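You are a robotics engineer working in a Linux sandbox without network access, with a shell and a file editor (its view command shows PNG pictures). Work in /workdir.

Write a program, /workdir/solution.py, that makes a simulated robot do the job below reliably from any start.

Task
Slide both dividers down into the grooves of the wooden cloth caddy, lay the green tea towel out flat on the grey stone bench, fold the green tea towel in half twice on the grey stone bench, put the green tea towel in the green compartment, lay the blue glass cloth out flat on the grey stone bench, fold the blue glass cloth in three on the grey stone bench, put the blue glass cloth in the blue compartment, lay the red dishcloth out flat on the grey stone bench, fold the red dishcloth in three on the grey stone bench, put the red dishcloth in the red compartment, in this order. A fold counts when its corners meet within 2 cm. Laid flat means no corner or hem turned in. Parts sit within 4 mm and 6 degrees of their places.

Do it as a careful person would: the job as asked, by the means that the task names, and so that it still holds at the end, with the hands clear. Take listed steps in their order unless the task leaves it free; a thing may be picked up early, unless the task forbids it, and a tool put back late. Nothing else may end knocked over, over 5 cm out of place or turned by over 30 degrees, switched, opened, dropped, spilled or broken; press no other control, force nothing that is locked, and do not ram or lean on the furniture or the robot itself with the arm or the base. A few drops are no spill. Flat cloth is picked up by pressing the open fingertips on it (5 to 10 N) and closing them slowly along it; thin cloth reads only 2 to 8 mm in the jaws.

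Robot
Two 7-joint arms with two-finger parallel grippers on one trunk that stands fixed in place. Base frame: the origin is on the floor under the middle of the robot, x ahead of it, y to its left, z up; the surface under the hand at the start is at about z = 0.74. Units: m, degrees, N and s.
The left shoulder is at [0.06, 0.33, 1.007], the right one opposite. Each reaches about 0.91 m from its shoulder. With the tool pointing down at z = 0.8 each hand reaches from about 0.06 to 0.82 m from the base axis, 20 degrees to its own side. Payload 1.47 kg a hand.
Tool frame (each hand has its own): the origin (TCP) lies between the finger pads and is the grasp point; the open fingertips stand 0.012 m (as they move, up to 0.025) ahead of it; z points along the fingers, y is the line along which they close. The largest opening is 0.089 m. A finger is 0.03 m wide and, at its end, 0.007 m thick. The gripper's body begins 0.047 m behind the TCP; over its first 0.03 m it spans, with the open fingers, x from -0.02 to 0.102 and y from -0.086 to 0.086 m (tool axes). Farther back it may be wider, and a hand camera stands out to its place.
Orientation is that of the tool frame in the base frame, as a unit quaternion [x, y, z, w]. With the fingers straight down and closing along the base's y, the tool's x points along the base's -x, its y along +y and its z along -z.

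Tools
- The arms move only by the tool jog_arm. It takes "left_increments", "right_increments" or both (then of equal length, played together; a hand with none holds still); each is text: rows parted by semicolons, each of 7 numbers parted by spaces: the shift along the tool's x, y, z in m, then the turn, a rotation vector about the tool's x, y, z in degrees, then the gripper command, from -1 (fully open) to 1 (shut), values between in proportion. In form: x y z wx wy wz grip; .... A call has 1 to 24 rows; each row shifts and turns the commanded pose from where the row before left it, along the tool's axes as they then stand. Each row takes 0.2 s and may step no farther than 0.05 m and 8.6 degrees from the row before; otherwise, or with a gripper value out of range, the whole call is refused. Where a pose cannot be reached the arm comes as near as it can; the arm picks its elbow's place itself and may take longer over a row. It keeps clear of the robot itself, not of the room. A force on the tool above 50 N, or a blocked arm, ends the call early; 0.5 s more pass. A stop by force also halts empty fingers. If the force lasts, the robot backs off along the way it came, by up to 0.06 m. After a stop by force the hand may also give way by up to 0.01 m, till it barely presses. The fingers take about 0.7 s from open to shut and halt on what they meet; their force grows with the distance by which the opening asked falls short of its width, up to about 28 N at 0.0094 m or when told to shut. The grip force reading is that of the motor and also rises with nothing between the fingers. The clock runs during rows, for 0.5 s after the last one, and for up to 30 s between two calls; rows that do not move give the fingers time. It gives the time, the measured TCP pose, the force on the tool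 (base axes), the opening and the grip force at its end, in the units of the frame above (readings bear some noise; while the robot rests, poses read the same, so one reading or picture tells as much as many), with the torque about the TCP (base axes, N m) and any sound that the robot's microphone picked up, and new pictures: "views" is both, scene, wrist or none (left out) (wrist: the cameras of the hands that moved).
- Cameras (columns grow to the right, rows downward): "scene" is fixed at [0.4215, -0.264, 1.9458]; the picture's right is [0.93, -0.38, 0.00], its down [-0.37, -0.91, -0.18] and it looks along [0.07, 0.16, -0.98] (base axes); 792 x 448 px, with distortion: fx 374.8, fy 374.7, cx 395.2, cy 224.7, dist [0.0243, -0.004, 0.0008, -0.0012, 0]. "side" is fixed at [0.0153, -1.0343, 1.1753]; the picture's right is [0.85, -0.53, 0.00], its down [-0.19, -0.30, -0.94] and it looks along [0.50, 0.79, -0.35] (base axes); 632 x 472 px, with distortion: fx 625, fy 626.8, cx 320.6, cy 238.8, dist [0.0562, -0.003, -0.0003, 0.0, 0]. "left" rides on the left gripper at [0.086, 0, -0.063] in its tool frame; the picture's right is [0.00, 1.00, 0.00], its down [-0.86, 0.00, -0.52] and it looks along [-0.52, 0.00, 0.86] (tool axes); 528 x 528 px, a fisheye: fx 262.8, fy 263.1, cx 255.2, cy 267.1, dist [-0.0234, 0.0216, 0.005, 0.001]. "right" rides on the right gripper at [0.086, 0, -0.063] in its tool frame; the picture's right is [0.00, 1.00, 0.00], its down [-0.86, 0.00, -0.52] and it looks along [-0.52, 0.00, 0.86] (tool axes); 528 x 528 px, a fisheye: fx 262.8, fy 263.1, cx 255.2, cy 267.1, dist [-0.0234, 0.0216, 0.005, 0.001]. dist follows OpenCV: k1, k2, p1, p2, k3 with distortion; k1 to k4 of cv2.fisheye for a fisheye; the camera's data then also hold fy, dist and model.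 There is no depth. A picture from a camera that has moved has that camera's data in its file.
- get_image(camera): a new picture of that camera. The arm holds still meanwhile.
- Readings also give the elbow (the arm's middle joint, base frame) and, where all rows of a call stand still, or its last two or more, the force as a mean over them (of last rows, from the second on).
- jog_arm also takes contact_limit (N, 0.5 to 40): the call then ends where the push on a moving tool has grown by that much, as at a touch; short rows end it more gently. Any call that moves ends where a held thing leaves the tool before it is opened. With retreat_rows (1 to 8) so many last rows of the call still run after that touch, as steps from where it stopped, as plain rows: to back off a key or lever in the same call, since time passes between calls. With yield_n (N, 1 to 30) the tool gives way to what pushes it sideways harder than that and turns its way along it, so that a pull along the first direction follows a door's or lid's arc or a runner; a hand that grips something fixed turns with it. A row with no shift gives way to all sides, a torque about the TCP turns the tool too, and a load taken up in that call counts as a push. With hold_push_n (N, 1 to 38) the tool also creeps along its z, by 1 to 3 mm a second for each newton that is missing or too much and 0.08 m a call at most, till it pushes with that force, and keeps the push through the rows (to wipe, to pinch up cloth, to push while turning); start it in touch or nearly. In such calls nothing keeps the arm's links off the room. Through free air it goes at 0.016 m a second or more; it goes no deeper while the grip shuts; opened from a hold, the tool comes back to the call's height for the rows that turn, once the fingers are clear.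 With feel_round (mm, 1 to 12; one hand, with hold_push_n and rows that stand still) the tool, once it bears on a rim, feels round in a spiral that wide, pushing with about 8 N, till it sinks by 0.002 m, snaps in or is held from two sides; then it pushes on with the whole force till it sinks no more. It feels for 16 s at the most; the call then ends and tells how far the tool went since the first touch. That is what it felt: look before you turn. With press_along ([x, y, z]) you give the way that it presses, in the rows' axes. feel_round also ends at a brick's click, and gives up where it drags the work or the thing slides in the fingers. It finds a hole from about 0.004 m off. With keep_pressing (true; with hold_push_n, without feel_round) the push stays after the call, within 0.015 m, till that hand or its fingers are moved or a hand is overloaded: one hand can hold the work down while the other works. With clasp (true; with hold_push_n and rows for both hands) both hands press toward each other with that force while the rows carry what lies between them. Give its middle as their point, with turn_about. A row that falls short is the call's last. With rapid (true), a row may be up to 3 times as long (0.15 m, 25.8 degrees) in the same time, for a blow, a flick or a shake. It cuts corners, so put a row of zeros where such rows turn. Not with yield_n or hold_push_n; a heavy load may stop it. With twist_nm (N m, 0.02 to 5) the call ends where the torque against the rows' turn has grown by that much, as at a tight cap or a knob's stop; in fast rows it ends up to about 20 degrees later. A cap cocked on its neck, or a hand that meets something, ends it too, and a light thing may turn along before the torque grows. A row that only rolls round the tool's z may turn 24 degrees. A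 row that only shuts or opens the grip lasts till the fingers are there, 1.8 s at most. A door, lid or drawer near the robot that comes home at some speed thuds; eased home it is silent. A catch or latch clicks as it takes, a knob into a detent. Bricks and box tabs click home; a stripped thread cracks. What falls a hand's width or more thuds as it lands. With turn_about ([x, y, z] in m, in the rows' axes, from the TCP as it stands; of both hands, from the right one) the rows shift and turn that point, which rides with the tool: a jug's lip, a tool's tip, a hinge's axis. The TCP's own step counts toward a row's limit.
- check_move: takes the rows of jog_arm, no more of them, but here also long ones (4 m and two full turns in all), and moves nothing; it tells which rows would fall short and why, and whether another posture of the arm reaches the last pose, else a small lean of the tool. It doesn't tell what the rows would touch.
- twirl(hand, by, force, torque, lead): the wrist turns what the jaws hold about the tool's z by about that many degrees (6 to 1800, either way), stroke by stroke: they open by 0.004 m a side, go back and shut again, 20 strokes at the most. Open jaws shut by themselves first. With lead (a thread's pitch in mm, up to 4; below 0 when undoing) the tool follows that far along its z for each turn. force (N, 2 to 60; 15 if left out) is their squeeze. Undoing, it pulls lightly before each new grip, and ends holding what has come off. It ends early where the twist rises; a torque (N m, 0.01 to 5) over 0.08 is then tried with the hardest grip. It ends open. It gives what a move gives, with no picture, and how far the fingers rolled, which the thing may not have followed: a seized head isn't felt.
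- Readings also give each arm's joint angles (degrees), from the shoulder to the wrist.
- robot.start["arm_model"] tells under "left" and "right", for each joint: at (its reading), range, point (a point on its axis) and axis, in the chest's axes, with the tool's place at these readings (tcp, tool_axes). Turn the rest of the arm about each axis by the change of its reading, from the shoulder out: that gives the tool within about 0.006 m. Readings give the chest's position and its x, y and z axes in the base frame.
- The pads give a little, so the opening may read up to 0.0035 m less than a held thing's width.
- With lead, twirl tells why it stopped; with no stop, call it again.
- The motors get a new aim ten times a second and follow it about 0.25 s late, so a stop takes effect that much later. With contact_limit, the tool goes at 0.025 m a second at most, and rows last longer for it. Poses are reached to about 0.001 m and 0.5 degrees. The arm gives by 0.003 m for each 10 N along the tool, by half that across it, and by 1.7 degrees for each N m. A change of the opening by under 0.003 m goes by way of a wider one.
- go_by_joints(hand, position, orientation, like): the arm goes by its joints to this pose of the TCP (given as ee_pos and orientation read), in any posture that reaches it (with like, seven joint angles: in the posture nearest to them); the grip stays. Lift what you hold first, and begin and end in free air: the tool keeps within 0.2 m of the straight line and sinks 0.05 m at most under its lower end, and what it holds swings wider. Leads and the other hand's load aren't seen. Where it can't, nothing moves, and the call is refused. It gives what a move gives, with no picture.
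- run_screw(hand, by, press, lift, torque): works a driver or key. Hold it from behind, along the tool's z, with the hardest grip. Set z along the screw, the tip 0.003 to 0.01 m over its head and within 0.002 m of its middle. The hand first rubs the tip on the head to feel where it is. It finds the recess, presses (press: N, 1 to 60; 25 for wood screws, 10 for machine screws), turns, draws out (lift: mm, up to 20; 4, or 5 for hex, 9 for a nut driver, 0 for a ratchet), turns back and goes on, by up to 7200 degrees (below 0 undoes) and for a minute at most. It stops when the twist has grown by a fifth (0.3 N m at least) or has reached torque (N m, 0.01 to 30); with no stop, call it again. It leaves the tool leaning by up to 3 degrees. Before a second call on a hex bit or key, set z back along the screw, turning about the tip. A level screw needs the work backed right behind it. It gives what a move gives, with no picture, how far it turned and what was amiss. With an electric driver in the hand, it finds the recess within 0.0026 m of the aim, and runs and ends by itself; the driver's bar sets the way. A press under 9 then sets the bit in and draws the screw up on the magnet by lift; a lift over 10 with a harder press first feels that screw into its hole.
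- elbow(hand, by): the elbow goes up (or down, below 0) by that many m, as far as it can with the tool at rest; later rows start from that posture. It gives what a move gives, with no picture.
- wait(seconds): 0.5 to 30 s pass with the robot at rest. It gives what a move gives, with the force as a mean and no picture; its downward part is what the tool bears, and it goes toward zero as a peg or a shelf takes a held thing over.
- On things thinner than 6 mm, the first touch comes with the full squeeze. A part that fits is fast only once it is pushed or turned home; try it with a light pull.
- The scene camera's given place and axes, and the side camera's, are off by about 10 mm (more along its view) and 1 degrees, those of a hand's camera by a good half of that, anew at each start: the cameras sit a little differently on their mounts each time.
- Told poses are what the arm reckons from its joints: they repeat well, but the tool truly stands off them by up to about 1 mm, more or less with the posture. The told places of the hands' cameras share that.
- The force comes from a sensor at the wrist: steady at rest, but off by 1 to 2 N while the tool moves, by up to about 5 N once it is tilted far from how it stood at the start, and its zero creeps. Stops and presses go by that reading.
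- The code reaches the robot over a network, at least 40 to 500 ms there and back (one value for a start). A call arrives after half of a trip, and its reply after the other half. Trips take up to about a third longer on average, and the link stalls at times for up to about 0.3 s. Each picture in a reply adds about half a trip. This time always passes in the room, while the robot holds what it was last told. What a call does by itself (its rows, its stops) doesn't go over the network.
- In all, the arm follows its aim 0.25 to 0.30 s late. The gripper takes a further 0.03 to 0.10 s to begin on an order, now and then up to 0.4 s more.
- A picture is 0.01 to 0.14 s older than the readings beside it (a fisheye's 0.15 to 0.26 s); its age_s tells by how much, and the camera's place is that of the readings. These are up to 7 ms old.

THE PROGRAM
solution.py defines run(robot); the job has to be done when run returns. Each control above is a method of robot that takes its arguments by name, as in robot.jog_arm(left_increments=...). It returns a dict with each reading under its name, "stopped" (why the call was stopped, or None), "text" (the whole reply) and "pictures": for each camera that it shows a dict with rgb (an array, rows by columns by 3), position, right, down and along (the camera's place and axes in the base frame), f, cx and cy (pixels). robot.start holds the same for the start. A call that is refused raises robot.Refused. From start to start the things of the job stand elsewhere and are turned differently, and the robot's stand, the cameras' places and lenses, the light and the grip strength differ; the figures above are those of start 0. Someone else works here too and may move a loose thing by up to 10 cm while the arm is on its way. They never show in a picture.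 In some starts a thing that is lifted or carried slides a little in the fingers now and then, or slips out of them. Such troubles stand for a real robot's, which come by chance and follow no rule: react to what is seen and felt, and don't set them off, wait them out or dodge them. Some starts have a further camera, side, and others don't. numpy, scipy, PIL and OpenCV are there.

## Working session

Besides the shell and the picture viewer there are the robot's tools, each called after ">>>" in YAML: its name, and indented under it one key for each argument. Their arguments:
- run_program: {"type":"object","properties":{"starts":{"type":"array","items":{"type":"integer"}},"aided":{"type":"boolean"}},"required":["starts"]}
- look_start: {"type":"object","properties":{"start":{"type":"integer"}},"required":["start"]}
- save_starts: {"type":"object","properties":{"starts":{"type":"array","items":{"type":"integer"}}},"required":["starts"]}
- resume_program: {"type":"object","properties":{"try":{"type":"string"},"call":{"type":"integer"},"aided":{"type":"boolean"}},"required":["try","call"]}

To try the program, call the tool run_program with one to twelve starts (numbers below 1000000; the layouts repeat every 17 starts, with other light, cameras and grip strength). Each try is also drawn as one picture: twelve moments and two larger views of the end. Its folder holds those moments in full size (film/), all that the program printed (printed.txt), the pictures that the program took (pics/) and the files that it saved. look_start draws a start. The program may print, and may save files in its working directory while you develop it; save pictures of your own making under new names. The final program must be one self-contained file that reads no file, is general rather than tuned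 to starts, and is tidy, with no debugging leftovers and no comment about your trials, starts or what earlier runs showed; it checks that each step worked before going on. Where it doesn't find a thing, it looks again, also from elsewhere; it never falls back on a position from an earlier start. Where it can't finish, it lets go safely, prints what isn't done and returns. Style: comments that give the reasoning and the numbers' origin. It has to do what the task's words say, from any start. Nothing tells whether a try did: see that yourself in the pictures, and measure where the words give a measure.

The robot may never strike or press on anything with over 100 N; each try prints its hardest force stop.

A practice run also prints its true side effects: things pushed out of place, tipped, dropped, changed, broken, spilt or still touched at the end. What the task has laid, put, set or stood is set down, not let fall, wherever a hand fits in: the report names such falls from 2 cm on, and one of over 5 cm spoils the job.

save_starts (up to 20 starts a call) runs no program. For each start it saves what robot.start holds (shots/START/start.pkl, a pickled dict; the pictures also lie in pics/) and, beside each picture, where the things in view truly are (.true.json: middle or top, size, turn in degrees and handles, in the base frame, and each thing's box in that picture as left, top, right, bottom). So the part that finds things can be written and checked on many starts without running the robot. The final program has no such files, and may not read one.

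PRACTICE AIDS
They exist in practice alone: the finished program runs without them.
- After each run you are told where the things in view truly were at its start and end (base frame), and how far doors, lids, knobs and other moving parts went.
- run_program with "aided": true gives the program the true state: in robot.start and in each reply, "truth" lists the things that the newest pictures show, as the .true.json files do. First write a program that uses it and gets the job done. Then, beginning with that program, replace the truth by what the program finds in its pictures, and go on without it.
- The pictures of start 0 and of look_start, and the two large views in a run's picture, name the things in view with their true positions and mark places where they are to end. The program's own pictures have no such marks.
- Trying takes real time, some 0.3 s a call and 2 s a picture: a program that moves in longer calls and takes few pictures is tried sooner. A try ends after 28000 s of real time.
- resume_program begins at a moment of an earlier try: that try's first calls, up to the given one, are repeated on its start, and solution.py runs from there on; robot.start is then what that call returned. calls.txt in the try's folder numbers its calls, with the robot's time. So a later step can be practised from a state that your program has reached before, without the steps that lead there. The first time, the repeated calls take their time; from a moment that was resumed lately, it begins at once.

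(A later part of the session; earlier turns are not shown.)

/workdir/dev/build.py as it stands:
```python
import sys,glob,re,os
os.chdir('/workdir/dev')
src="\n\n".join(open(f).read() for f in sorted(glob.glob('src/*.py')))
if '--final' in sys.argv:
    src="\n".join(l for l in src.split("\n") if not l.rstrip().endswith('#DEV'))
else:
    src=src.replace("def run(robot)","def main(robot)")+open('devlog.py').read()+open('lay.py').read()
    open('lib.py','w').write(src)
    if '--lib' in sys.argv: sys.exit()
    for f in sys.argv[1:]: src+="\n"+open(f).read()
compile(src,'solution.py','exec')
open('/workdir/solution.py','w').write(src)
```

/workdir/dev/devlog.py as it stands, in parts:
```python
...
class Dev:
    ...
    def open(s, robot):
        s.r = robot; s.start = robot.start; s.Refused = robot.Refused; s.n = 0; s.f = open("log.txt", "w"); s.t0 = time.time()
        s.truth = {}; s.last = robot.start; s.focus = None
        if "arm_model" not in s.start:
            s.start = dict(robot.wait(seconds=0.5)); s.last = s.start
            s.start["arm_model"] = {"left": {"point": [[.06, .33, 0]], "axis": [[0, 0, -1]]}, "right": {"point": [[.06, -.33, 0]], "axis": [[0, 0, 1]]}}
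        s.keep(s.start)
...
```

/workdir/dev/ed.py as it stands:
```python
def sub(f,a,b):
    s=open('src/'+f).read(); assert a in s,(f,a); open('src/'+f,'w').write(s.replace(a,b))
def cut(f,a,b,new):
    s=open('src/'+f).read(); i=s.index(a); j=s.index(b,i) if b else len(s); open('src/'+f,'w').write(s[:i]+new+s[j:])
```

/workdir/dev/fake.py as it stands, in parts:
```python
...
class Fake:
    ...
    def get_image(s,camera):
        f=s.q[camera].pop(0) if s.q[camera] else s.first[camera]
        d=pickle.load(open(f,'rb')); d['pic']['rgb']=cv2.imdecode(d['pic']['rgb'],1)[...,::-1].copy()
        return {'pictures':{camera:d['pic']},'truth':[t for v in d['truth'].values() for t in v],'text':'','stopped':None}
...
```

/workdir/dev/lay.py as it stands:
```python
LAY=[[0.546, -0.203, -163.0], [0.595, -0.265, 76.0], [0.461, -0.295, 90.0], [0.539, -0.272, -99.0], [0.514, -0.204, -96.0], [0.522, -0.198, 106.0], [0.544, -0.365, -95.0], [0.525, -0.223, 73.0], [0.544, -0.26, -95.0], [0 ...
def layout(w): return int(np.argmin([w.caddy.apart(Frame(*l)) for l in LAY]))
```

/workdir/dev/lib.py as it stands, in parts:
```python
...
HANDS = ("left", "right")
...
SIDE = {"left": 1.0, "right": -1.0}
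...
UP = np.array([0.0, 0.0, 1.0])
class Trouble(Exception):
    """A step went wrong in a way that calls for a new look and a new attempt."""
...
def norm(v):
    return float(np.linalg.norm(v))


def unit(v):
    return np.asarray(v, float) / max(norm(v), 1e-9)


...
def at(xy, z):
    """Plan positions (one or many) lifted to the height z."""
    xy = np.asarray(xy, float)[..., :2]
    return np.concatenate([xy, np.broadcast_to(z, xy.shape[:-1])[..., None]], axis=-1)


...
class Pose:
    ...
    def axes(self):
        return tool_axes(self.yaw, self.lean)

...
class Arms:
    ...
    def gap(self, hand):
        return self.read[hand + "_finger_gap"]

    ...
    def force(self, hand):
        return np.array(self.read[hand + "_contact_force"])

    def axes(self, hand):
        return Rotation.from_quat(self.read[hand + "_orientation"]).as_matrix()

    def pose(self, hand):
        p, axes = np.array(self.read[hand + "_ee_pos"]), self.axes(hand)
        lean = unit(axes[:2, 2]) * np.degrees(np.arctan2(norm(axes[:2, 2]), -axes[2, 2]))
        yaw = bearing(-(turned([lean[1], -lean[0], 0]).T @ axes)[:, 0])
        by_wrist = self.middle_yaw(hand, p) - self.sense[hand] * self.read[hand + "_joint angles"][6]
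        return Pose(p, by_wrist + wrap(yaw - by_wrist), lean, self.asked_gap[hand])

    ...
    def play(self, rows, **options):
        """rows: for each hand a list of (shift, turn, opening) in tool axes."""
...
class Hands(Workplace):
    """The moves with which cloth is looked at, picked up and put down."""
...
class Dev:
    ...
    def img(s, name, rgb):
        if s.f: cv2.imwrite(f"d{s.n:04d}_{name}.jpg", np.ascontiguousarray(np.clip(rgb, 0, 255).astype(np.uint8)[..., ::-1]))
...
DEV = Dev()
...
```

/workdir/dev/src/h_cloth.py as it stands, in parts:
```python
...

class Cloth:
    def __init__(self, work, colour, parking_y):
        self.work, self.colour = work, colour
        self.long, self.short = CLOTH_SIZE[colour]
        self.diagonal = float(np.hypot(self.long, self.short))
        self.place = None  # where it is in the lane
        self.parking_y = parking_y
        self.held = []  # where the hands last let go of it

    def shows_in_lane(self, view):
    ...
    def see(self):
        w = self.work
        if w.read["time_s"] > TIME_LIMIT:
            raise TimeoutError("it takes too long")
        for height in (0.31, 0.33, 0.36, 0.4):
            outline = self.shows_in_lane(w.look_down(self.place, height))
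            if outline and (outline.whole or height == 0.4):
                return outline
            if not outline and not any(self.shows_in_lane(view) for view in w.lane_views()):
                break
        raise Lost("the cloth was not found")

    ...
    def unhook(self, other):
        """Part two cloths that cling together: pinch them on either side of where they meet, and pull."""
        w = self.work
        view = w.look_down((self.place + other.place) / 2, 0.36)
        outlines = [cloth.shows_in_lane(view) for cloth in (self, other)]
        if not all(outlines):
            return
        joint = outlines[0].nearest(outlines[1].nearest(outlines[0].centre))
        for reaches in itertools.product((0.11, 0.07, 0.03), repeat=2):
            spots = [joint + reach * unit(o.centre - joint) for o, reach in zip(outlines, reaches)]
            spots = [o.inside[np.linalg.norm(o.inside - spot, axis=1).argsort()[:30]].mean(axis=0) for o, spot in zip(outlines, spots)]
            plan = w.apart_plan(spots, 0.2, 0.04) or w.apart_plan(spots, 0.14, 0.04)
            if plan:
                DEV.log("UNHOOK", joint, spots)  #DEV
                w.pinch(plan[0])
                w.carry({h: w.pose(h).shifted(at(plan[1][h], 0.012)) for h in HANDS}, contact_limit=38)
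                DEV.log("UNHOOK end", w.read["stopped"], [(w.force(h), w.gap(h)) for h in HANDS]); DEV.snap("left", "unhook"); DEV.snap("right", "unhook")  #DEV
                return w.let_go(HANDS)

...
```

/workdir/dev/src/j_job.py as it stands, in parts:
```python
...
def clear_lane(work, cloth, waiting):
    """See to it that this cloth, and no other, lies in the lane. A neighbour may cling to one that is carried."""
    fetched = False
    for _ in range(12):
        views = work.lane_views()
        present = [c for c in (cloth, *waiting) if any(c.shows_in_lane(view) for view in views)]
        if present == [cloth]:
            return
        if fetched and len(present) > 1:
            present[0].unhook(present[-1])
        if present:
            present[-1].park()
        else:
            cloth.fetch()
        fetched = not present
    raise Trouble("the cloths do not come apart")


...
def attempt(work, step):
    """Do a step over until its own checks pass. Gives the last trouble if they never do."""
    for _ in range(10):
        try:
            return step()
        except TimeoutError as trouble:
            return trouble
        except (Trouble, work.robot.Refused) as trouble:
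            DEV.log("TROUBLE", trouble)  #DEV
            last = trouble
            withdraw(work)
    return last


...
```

```bash
cd /workdir/dev; cat devlog.py | cut -c1-260
```

```text
# ======== development logger (never in the final build)
import time, pickle, traceback
np.set_printoptions(precision=4, suppress=True, linewidth=200)
def mm(a): return np.round(np.array(a)*1000).astype(int).tolist()
class Dev:
    work = None
    def __init__(s): s.f = None
    def open(s, robot):
        s.r = robot; s.start = robot.start; s.Refused = robot.Refused; s.n = 0; s.f = open("log.txt", "w"); s.t0 = time.time()
        s.truth = {}; s.last = robot.start; s.focus = None
        if "arm_model" not in s.start:
            s.start = dict(robot.wait(seconds=0.5)); s.last = s.start
            s.start["arm_model"] = {"left": {"point": [[.06, .33, 0]], "axis": [[0, 0, -1]]}, "right": {"point": [[.06, -.33, 0]], "axis": [[0, 0, 1]]}}
        s.keep(s.start)
    def log(s, *a):
        if s.f: print(*a, file=s.f, flush=True)
        else: print(*a)
    def img(s, name, rgb):
        if s.f: cv2.imwrite(f"d{s.n:04d}_{name}.jpg", np.ascontiguousarray(np.clip(rgb, 0, 255).astype(np.uint8)[..., ::-1]))
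    def keep(s, out):
        seen = {}
        for t in out.get("truth") or []: seen.setdefault(t["name"], []).append(t)
        s.truth.update(seen); s.seen = seen
        for cam, p in (out.get("pictures") or {}).items():
            s.pics[cam] = p
            q = dict(p); q["rgb"] = cv2.imencode(".jpg", p["rgb"][..., ::-1], [cv2.IMWRITE_JPEG_QUALITY, 97, cv2.IMWRITE_JPEG_SAMPLING_FACTOR, cv2.IMWRITE_JPEG_SAMPLING_FACTOR_444])[1]
            pickle.dump({"pic": q, "read": {k: v for k, v in s.last.items() if k not in ("pictures", "text", "truth")}, "truth": seen, "mount": s.work and s.work.mount}, open(f"p{s.n:04d}_{cam}.pkl", "wb"))
    def cloth(s, colour):
        return [t for k, v in s.truth.items() for t in v if k.startswith(colour) and "own_corners" in t][0]
    strict = True; aside2 = (0.0, 0.008); aside3 = (0.01, 0.018)
    pics = {}; picks = {}; rng = np.random.default_rng(); limit = 6500
    def pick(s, name, options):
        s.picks[name] = v = options[s.rng.integers(len(options))]; return v
    def corners(s, c): return np.array(s.cloth(c.colour)["own_corners"]) if s.truth else np.zeros((4, 3))
    def draw(s, o, name="", marks=(), text=""):
        im = np.ascontiguousarray(np.clip(o.rgb * 1.25, 0, 255).astype(np.uint8)); P = lambda p: tuple(int(np.clip(v, -999, 999)) for v in ((np.array(p)[:2] - o.grid.low) / o.grid.cell)[::-1])
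        if s.arrow: cv2.arrowedLine(im, P(s.arrow[0]), P(s.arrow[1]), (255, 160, 0), 1); s.arrow = None
        for c in marks: cv2.circle(im, P(c), 2, (255, 255, 0), -1)
        for c in s.corners(o): cv2.circle(im, P(c), 3, (0, 255, 255), 1)
        cv2.putText(im, text, (2, im.shape[0] - 4), 0, 0.6, (0, 0, 0), 2); s.img(o.colour[0] + name, im)
    arrow = None
    def state(s, c, o, p):
        T = s.cloth(c.colour) if s.truth else {"lies_open": None}
        s.log("STATE", s.n, c.colour, f"t{time.time()-s.t0:.0f} fill {p.fill:.2f} true", T["lies_open"], *(("short", mm(p.short), "blunt", mm(p.blunt), "FLAT" * bool(p.flat)) if p.opened else ()))
        s.draw(o, "", p.corners, f"{p.fill:.2f}" + (f" s{p.short.max()*1000:.0f} b{p.blunt.max()*1000:.0f}" if p.opened else ""))
        if time.time() - s.t0 > s.limit + 500 * p.flat: raise TimeoutError
    def miss(s, c, name):
        C = s.corners(c); d = lambda a, b: round(1000 * norm(C[a] - C[b]))
        if c.colour == "green": return [d(0, 1), d(3, 2), d(0, 3), d(1, 2), d(0, 2), d(1, 3)]
        if d(0, 1) + d(2, 3) > d(0, 3) + d(1, 2): C = C[[0, 3, 2, 1]]
        a = unit((C[2] + C[3] - C[0] - C[1])[:2]); b = across(a) * np.sign(across(a) @ (C[1] - C[0])[:2] + 1e-9)
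        return mm([(C[1] - C[0])[:2] @ b, (C[2] - C[3])[:2] @ b, (C[1] - C[0])[:2] @ a, (C[2] - C[3])[:2] @ a])
    def skew(s, c):
        C = s.corners(c); return mm(norm(C[0] - C[2]) - norm(C[1] - C[3])), mm(C[:, 2] - .741)
    def result(s, c, name, o=None, quad=None, extra=()):
        q = quad or Quad(o); C = s.corners(c)
        s.log("RESULT", s.n, name, s.miss(c, name), "z", mm(C[:, 2] - .741), "len", mm(q.lengths), *extra, s.picks or "", "C", mm(C[:, :2] - q.corners.mean(axis=0))); s.picks = {}
        if o: s.draw(o, "_" + name, q.corners)
    def hanging(s, c, d):
        if not s.truth: return
        w = c.work; s.get_image(camera="scene"); C = s.corners(c) - (w.pose("right").tip + w.pose("left").tip) / 2
        s.log("HANG", mm(np.column_stack([C[:, :2] @ d, C[:, :2] @ across(d), C[:, 2]])), [w.pose(h).lean.round().tolist() for h in HANDS])
    fumbles = []
    def fumble(s, w, goal):
        if s.fumbles and s.fumbles.pop(0):
            part = s.rng.uniform(0.15, 0.95); s.log("BOARD dropped at", round(part, 2)); w.go("right", w.pose("right").toward(goal, part), speed=0.15)
            w.go("right", w.pose("right").toward(goal, 0.1).but(gap=0.03), goal.but(gap=0.03).shifted(UP * 0.02), speed=0.15); raise Trouble("test drop")
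    snaps = True
    def snap(s, hand, name):
        if s.snaps: s.img(name, s.work.picture(hand)["rgb"] * 1.25)
    def track(s, c):
        if not s.truth or not s.snaps: return
        s.get_image(camera="scene"); p = c.work.pose("right"); s.log("TRACK", mm(p.tip - [0, 0, .74]), p.lean.round(), round(p.yaw), mm(s.corners(c) - [0, 0, .74]))
    def pinched(s, w, hands, layers, attempt):
        s.log("LAYERS", layers, "try", attempt, mm(max(w.gathered[h] for h in hands)), s.picks.get("hump"), {h[0]: (round(w.gap(h) * 1000, 1), round(norm(w.pose(h).lean))) for h in hands})
    def stowed(s, c, white):
        w = c.work; v0 = COMPARTMENTS[c.colour][0]; v = View(balanced(s.pics["right"]), w.mount["right"])
        s.log("WHITE", len(white), len(white) and mm(np.percentile(white - [0, v0], [1, 99], axis=0)))
        g = Grid([-0.17, v0 - 0.1], [0.17, v0 + 0.1], 0.75, 0.001); im = np.ascontiguousarray(np.clip(1.25 * v.sample(at(w.caddy.to_base(g.xy), 0.752)), 0, 255).astype(np.uint8)); C = s.corners(c)
        for p in w.caddy.to_own(C): cv2.circle(im, tuple(int(np.clip(x, -999, 999)) for x in ((p - g.low) / g.cell)[::-1]), 3, (0, 255, 255), 1)
        s.img(c.colour[0] + "_stowed", im.transpose(1, 0, 2)); s.log("RESULT", s.n, "stowed", s.miss(c, ""), "z", mm(C[:, 2] - .746), s.picks, "C", mm(w.caddy.to_own(C) - [0, v0]), s.truth and s.cloth(c.colour)["top_z"]); s.picks = {}
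    def __getattr__(s, name):
        f = getattr(s.r, name)
        def call(**kw):
            if time.time() - s.t0 > s.limit + 700: raise TimeoutError
            t = time.time(); out = f(**kw); s.n += 1
            if "left_ee_pos" in out: s.last = out
            s.keep(out); L = s.last
            k = {a: (b.count(";") + 1 if a.endswith("increments") else b) for a, b in kw.items()}
            s.log(f"#{s.n} {name} {k} real {time.time()-t:.0f}/{time.time()-s.t0:.0f} sim {L['time_s']}" + (f" STOP {out['stopped']}" if out.get("stopped") else ""))
            for h in HANDS:
                if name != "check_move" and (h + "_increments" in kw or kw.get("hand") == h):
                    s.log("     ", h[0], L[h+"_ee_pos"], "F", L[h+"_contact_force"], "T", L[h+"_wrist_torque"], "gap", L[h+"_finger_gap"], L[h+"_finger_force"], "elb", np.round(L[h+"_elbow"], 2), np.round(L[h+"_joint angles"]).astype(int))
            for line in out["text"].split("\n"):
                if not line.startswith(("left_", "right_", "time_s", "chest", "taken", "stopped", "stops so")) and "joints allow" not in line: s.log("      !", line)
            if out.get("pictures") and s.focus:
                for k, v in s.seen.items():
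                    if k.startswith(s.focus) and "own_corners" in v[0]: s.log("      TRUE", v[0]["own_corners"], "open", v[0]["lies_open"], "top", v[0]["top_z"], {a: b for a, b in v[0].items() if a not in ("name", "own_corners", "lies_open", "top_z", "corners"
            return out
        return call
DEV = Dev()
def run(robot):
    DEV.open(robot)
    try: main(DEV)
    except TimeoutError: pass
    except Exception:
        DEV.log(traceback.format_exc()); print(traceback.format_exc()[-200:])
```

```bash
cd /workdir/dev; grep -n "contact_limit': 20" /workdir/runs/046_start98/log.txt | cut -c1-140; sed -n 1,3p /workdir/runs/046_start98/calls.txt | cut -c1-200
cat > x17.py <<'E'
def main(robot):
    w=DEV.work=Hands(robot); DEV.limit=-500
    w.room_around=lambda p: np.full(len(p),1.0)
    w.mount={h:None for h in HANDS} if not hasattr(w,'mount') else w.mount
    for h in HANDS: w.asked_gap[h]=0
    def state(t):
        print(t,round(norm(w.pose('left').tip-w.pose('right').tip),3),(w.read['stopped'] or '')[:90],[(w.force(h).round().tolist(),w.gap(h)) for h in HANDS])
    a=unit(at((w.pose('left').tip-w.pose('right').tip)[:2],0))
    def pull(by,**o):
        rows={h:[(w.axes(h).T@(SIDE[h]*b),np.zeros(3),0) for b in by] for h in HANDS}
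        return w.play(rows,**o)
    state('start')
    s=pull([a*.04+UP*0]*2,contact_limit=30); state(30)
    for k in range(3):
        if s: s=pull([a*.04]*1,contact_limit=40); state(40)
    if s:
        s=pull([a*.002]*12); state('plain')
    DEV.img('l',robot.get_image(camera='left')['pictures']['left']['rgb']); DEV.img('r',robot.get_image(camera='right')['pictures']['right']['rgb'])
E
python3 build.py x17.py
```

```text
170:#80 jog_arm {'left_increments': 2, 'right_increments': 2, 'contact_limit': 20} real 7/257 sim 177.7 STOP stopped in row 2 (right hand): 
293:#135 jog_arm {'left_increments': 2, 'right_increments': 2, 'contact_limit': 20} real 11/541 sim 323.3 STOP stopped in row 2 (left hand):
407:#186 jog_arm {'left_increments': 2, 'right_increments': 2, 'contact_limit': 20} real 7/758 sim 442.7 STOP stopped in row 2 (left hand): 
522:#238 jog_arm {'left_increments': 2, 'right_increments': 2, 'contact_limit': 20} real 10/1012 sim 567.8 STOP stopped in row 2 (left hand)
1 5.2 s go_by_joints
2 7.7 s go_by_joints
3 8.0 s get_image
```

>>> resume_program:
  try: "046_start98"
  call: 80
  aided: true

```text
start 98: the program ran to its end; ended at 183 s after 4 calls; force stops 0; side effects: linen red is still touched; linen blue is still touched; picture: runs/047_start98/film.png
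truly, at the start (base frame, m): wooden cloth caddy middle [0.588, -0.175, 0.765], turned -94.0 degrees; caddy divider middle [0.512, -0.485, 0.766], turned -4.0 degrees; caddy divider middle [0.509, -0.529, 0.766], turned -4.0 degrees; green tea towel middle [0.828, 0.322, 0.764], its own corners [[0.732, 0.35, 0.751], [0.791, 0.249, 0.741], [0.854, 0.267, 0.748], [0.86, 0.455, 0.741]], 22% lying open; grey stone bench top [0.612, -0.35, 0.74], turned -90.0 degrees; green compartment top [0.707, -0.184, 0.745], turned -94.0 degrees; blue glass cloth middle [0.405, 0.293, 0.759], its own corners [[0.485, 0.313, 0.741], [0.485, 0.259, 0.761], [0.315, 0.223, 0.741], [0.444, 0.26, 0.767]], 27% lying open; blue compartment top [0.56, -0.173, 0.745], turned -94.0 degrees; red dishcloth middle [0.575, 0.32, 0.754], its own corners [[0.592, 0.349, 0.741], [0.635, 0.254, 0.741], [0.452, 0.327, 0.749], [0.577, 0.446, 0.741]], 41% lying open; red compartment top [0.441, -0.164, 0.745], turned -94.0 degrees
truly, at the end (base frame, m): wooden cloth caddy middle [0.588, -0.175, 0.765], turned -94.0 degrees; caddy divider middle [0.512, -0.485, 0.766], turned -4.0 degrees; caddy divider middle [0.509, -0.529, 0.766], turned -4.0 degrees; green tea towel middle [0.828, 0.322, 0.764], its own corners [[0.732, 0.35, 0.751], [0.791, 0.249, 0.741], [0.854, 0.267, 0.748], [0.86, 0.455, 0.741]], 22% lying open; grey stone bench top [0.612, -0.35, 0.74], turned -90.0 degrees; green compartment top [0.707, -0.184, 0.745], turned -94.0 degrees; blue glass cloth middle [0.499, 0.289, 0.751], its own corners [[0.564, 0.128, 0.741], [0.442, 0.325, 0.741], [0.425, 0.339, 0.741], [0.535, 0.307, 0.744]], 39% lying open; blue compartment top [0.56, -0.173, 0.745], turned -94.0 degrees; red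 dishcloth middle [0.616, -0.018, 0.769], its own corners [[0.709, -0.134, 0.748], [0.569, -0.06, 0.753], [0.529, 0.125, 0.751], [0.659, -0.048, 0.783]], 37% lying open; red compartment top [0.441, -0.164, 0.745], turned -94.0 degrees
start 0.187 stopped in row 2 (right hand): the force on the tool changed by as much as was asked; the  [([2.0, -5.0, 0.0], 0.0025), ([-2.0, 5.0, 1.0], 0.0019)]
30 0.215 stopped in row 2 (left hand): the force on the tool changed by as much as was asked; the c [([0.0, -1.0, 0.0], 0.0025), ([0.0, -1.0, 0.0], 0.0)]
40 0.277  [([3.0, -10.0, -0.0], 0.0025), ([-3.0, 10.0, 1.0], 0.0)]
```

```bash
cd /workdir/runs/047_start98; ls . film; python3 -c "
import cv2,glob,numpy as np
ims=[cv2.imread(f) for f in sorted(glob.glob('d*.jpg'))]
cv2.imwrite('/tmp/m.png',np.hstack(ims))"
```

```text
.:
calls.txt
d0003_l.jpg
d0004_r.jpg
film
film.png
log.txt
p0003_left.pkl
p0004_right.pkl
pics
printed.txt
solution.py

film:
00_0s.png
01_11s.png
02_30s.png
03_42s.png
04_55s.png
05_66s.png
06_90s.png
07_102s.png
08_117s.png
09_132s.png
10_160s.png
11_183s.png
```

View /tmp/m.png

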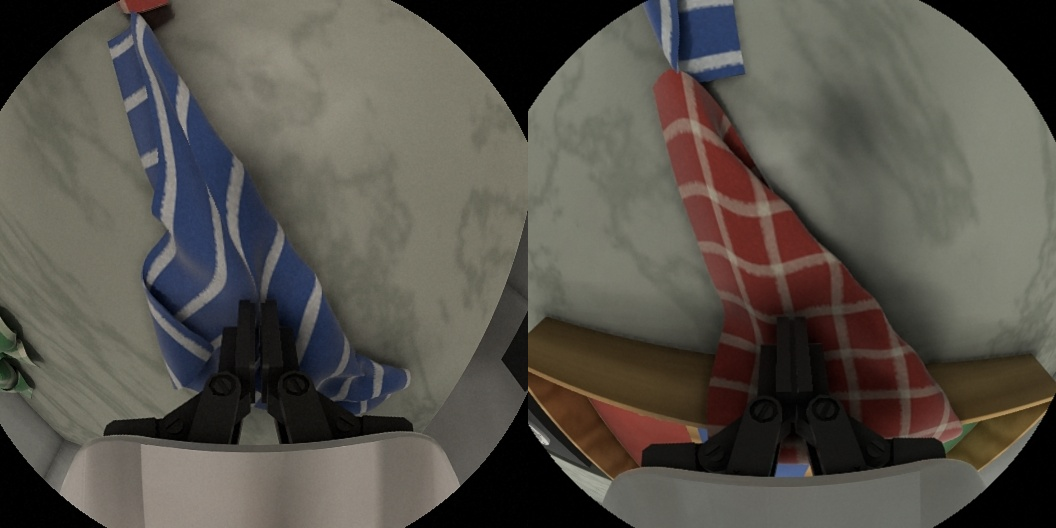

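```bash
cd /workdir/dev; cat > x17.py <<'E'
def main(robot):
    w=DEV.work=Hands(robot); DEV.limit=-500
    w.room_around=lambda p: np.full(len(p),1.0)
    for h in HANDS: w.asked_gap[h]=0
    def state(t):
        print(t,round(norm(w.pose('left').tip-w.pose('right').tip),3),(w.read['stopped'] or '')[:90],[(w.force(h).round().tolist(),w.gap(h)) for h in HANDS])
    a=unit(at((w.pose('left').tip-w.pose('right').tip)[:2],0))
    def pull(by,up=0,**o):
        rows={h:[(w.axes(h).T@(SIDE[h]*b+UP*up),np.zeros(3),0) for b in by] for h in HANDS}
        return w.play(rows,**o)
    state('start')
    pull([-a*.01]*3,up=0.03); state('slack')
    pull([a*.075],rapid=True); state('tug')
    DEV.img('l',robot.get_image(camera='left')['pictures']['left']['rgb']); DEV.img('r',robot.get_image(camera='right')['pictures']['right']['rgb'])
E
python3 build.py x17.py
```

```text
(no output)
```

>>> resume_program:
  try: "046_start98"
  call: 80
  aided: true

```text
start 98: the program ran to its end; ended at 180 s after 4 calls; force stops 0; side effects: linen blue is still touched; picture: runs/048_start98/film.png
truly, at the start (base frame, m): wooden cloth caddy middle [0.588, -0.175, 0.765], turned -94.0 degrees; caddy divider middle [0.512, -0.485, 0.766], turned -4.0 degrees; caddy divider middle [0.509, -0.529, 0.766], turned -4.0 degrees; green tea towel middle [0.828, 0.322, 0.764], its own corners [[0.732, 0.35, 0.751], [0.791, 0.249, 0.741], [0.854, 0.267, 0.748], [0.86, 0.455, 0.741]], 22% lying open; grey stone bench top [0.612, -0.35, 0.74], turned -90.0 degrees; green compartment top [0.707, -0.184, 0.745], turned -94.0 degrees; blue glass cloth middle [0.405, 0.293, 0.759], its own corners [[0.485, 0.313, 0.741], [0.485, 0.259, 0.761], [0.315, 0.223, 0.741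], [0.444, 0.26, 0.767]], 27% lying open; blue compartment top [0.56, -0.173, 0.745], turned -94.0 degrees; red dishcloth middle [0.575, 0.32, 0.754], its own corners [[0.592, 0.349, 0.741], [0.635, 0.254, 0.741], [0.452, 0.327, 0.749], [0.577, 0.446, 0.741]], 41% lying open; red compartment top [0.441, -0.164, 0.745], turned -94.0 degrees
truly, at the end (base frame, m): wooden cloth caddy middle [0.588, -0.175, 0.765], turned -94.0 degrees; caddy divider middle [0.512, -0.485, 0.766], turned -4.0 degrees; caddy divider middle [0.509, -0.529, 0.766], turned -4.0 degrees; green tea towel middle [0.828, 0.322, 0.764], its own corners [[0.732, 0.35, 0.751], [0.791, 0.249, 0.741], [0.854, 0.267, 0.748], [0.86, 0.455, 0.741]], 22% lying open; grey stone bench top [0.612, -0.35, 0.74], turned -90.0 degrees; green compartment top [0.707, -0.184, 0.745], turned -94.0 degrees; blue glass cloth middle [0.517, 0.275, 0.796], its own corners [[0.544, 0.164, 0.757], [0.524, 0.295, 0.76], [0.499, 0.274, 0.741], [0.526, 0.263, 0.743]], 18% lying open; blue compartment top [0.56, -0.173, 0.745], turned -94.0 degrees; red dishcloth middle [0.61, 0.011, 0.778], its own corners [[0.706, -0.105, 0.746], [0.559, -0.058, 0.79], [0.53, 0.165, 0.778], [0.652, -0.021, 0.791]], 40% lying open; red compartment top [0.441, -0.164, 0.745], turned -94.0 degrees
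start 0.187 stopped in row 2 (right hand): the force on the tool changed by as much as was asked; the  [([2.0, -5.0, 0.0], 0.0025), ([-2.0, 5.0, 1.0], 0.0019)]
slack 0.138  [([-1.0, 3.0, 0.0], 0.0025), ([1.0, -4.0, -0.0], 0.0019)]
tug 0.302  [([0.0, 2.0, -1.0], 0.0025), ([5.0, -5.0, -0.0], 0.0)]
```

```bash
cd /workdir/dev; python3 - <<'E'
from ed import sub
sub('h_cloth.py','contact_limit=38)','contact_limit=25)  # a pinch slips at about 30 N')
sub('h_cloth.py','''class Cloth:
''','''class GiveUp(Exception):
    """More attempts would not help."""


class Cloth:
''')
sub('h_cloth.py','raise TimeoutError("it takes too long")','raise GiveUp("it takes too long")')
sub('j_job.py','raise Trouble("the cloths do not come apart")','raise GiveUp("the cloths do not come apart")')
sub('j_job.py','except TimeoutError as trouble:','except GiveUp as trouble:')
s=open('devlog.py').read().replace("limit = 6500","limit = 5300"); open('devlog.py','w').write(s)
E
python3 build.py; cp -r src src_old7
```

```text
(no output)
```

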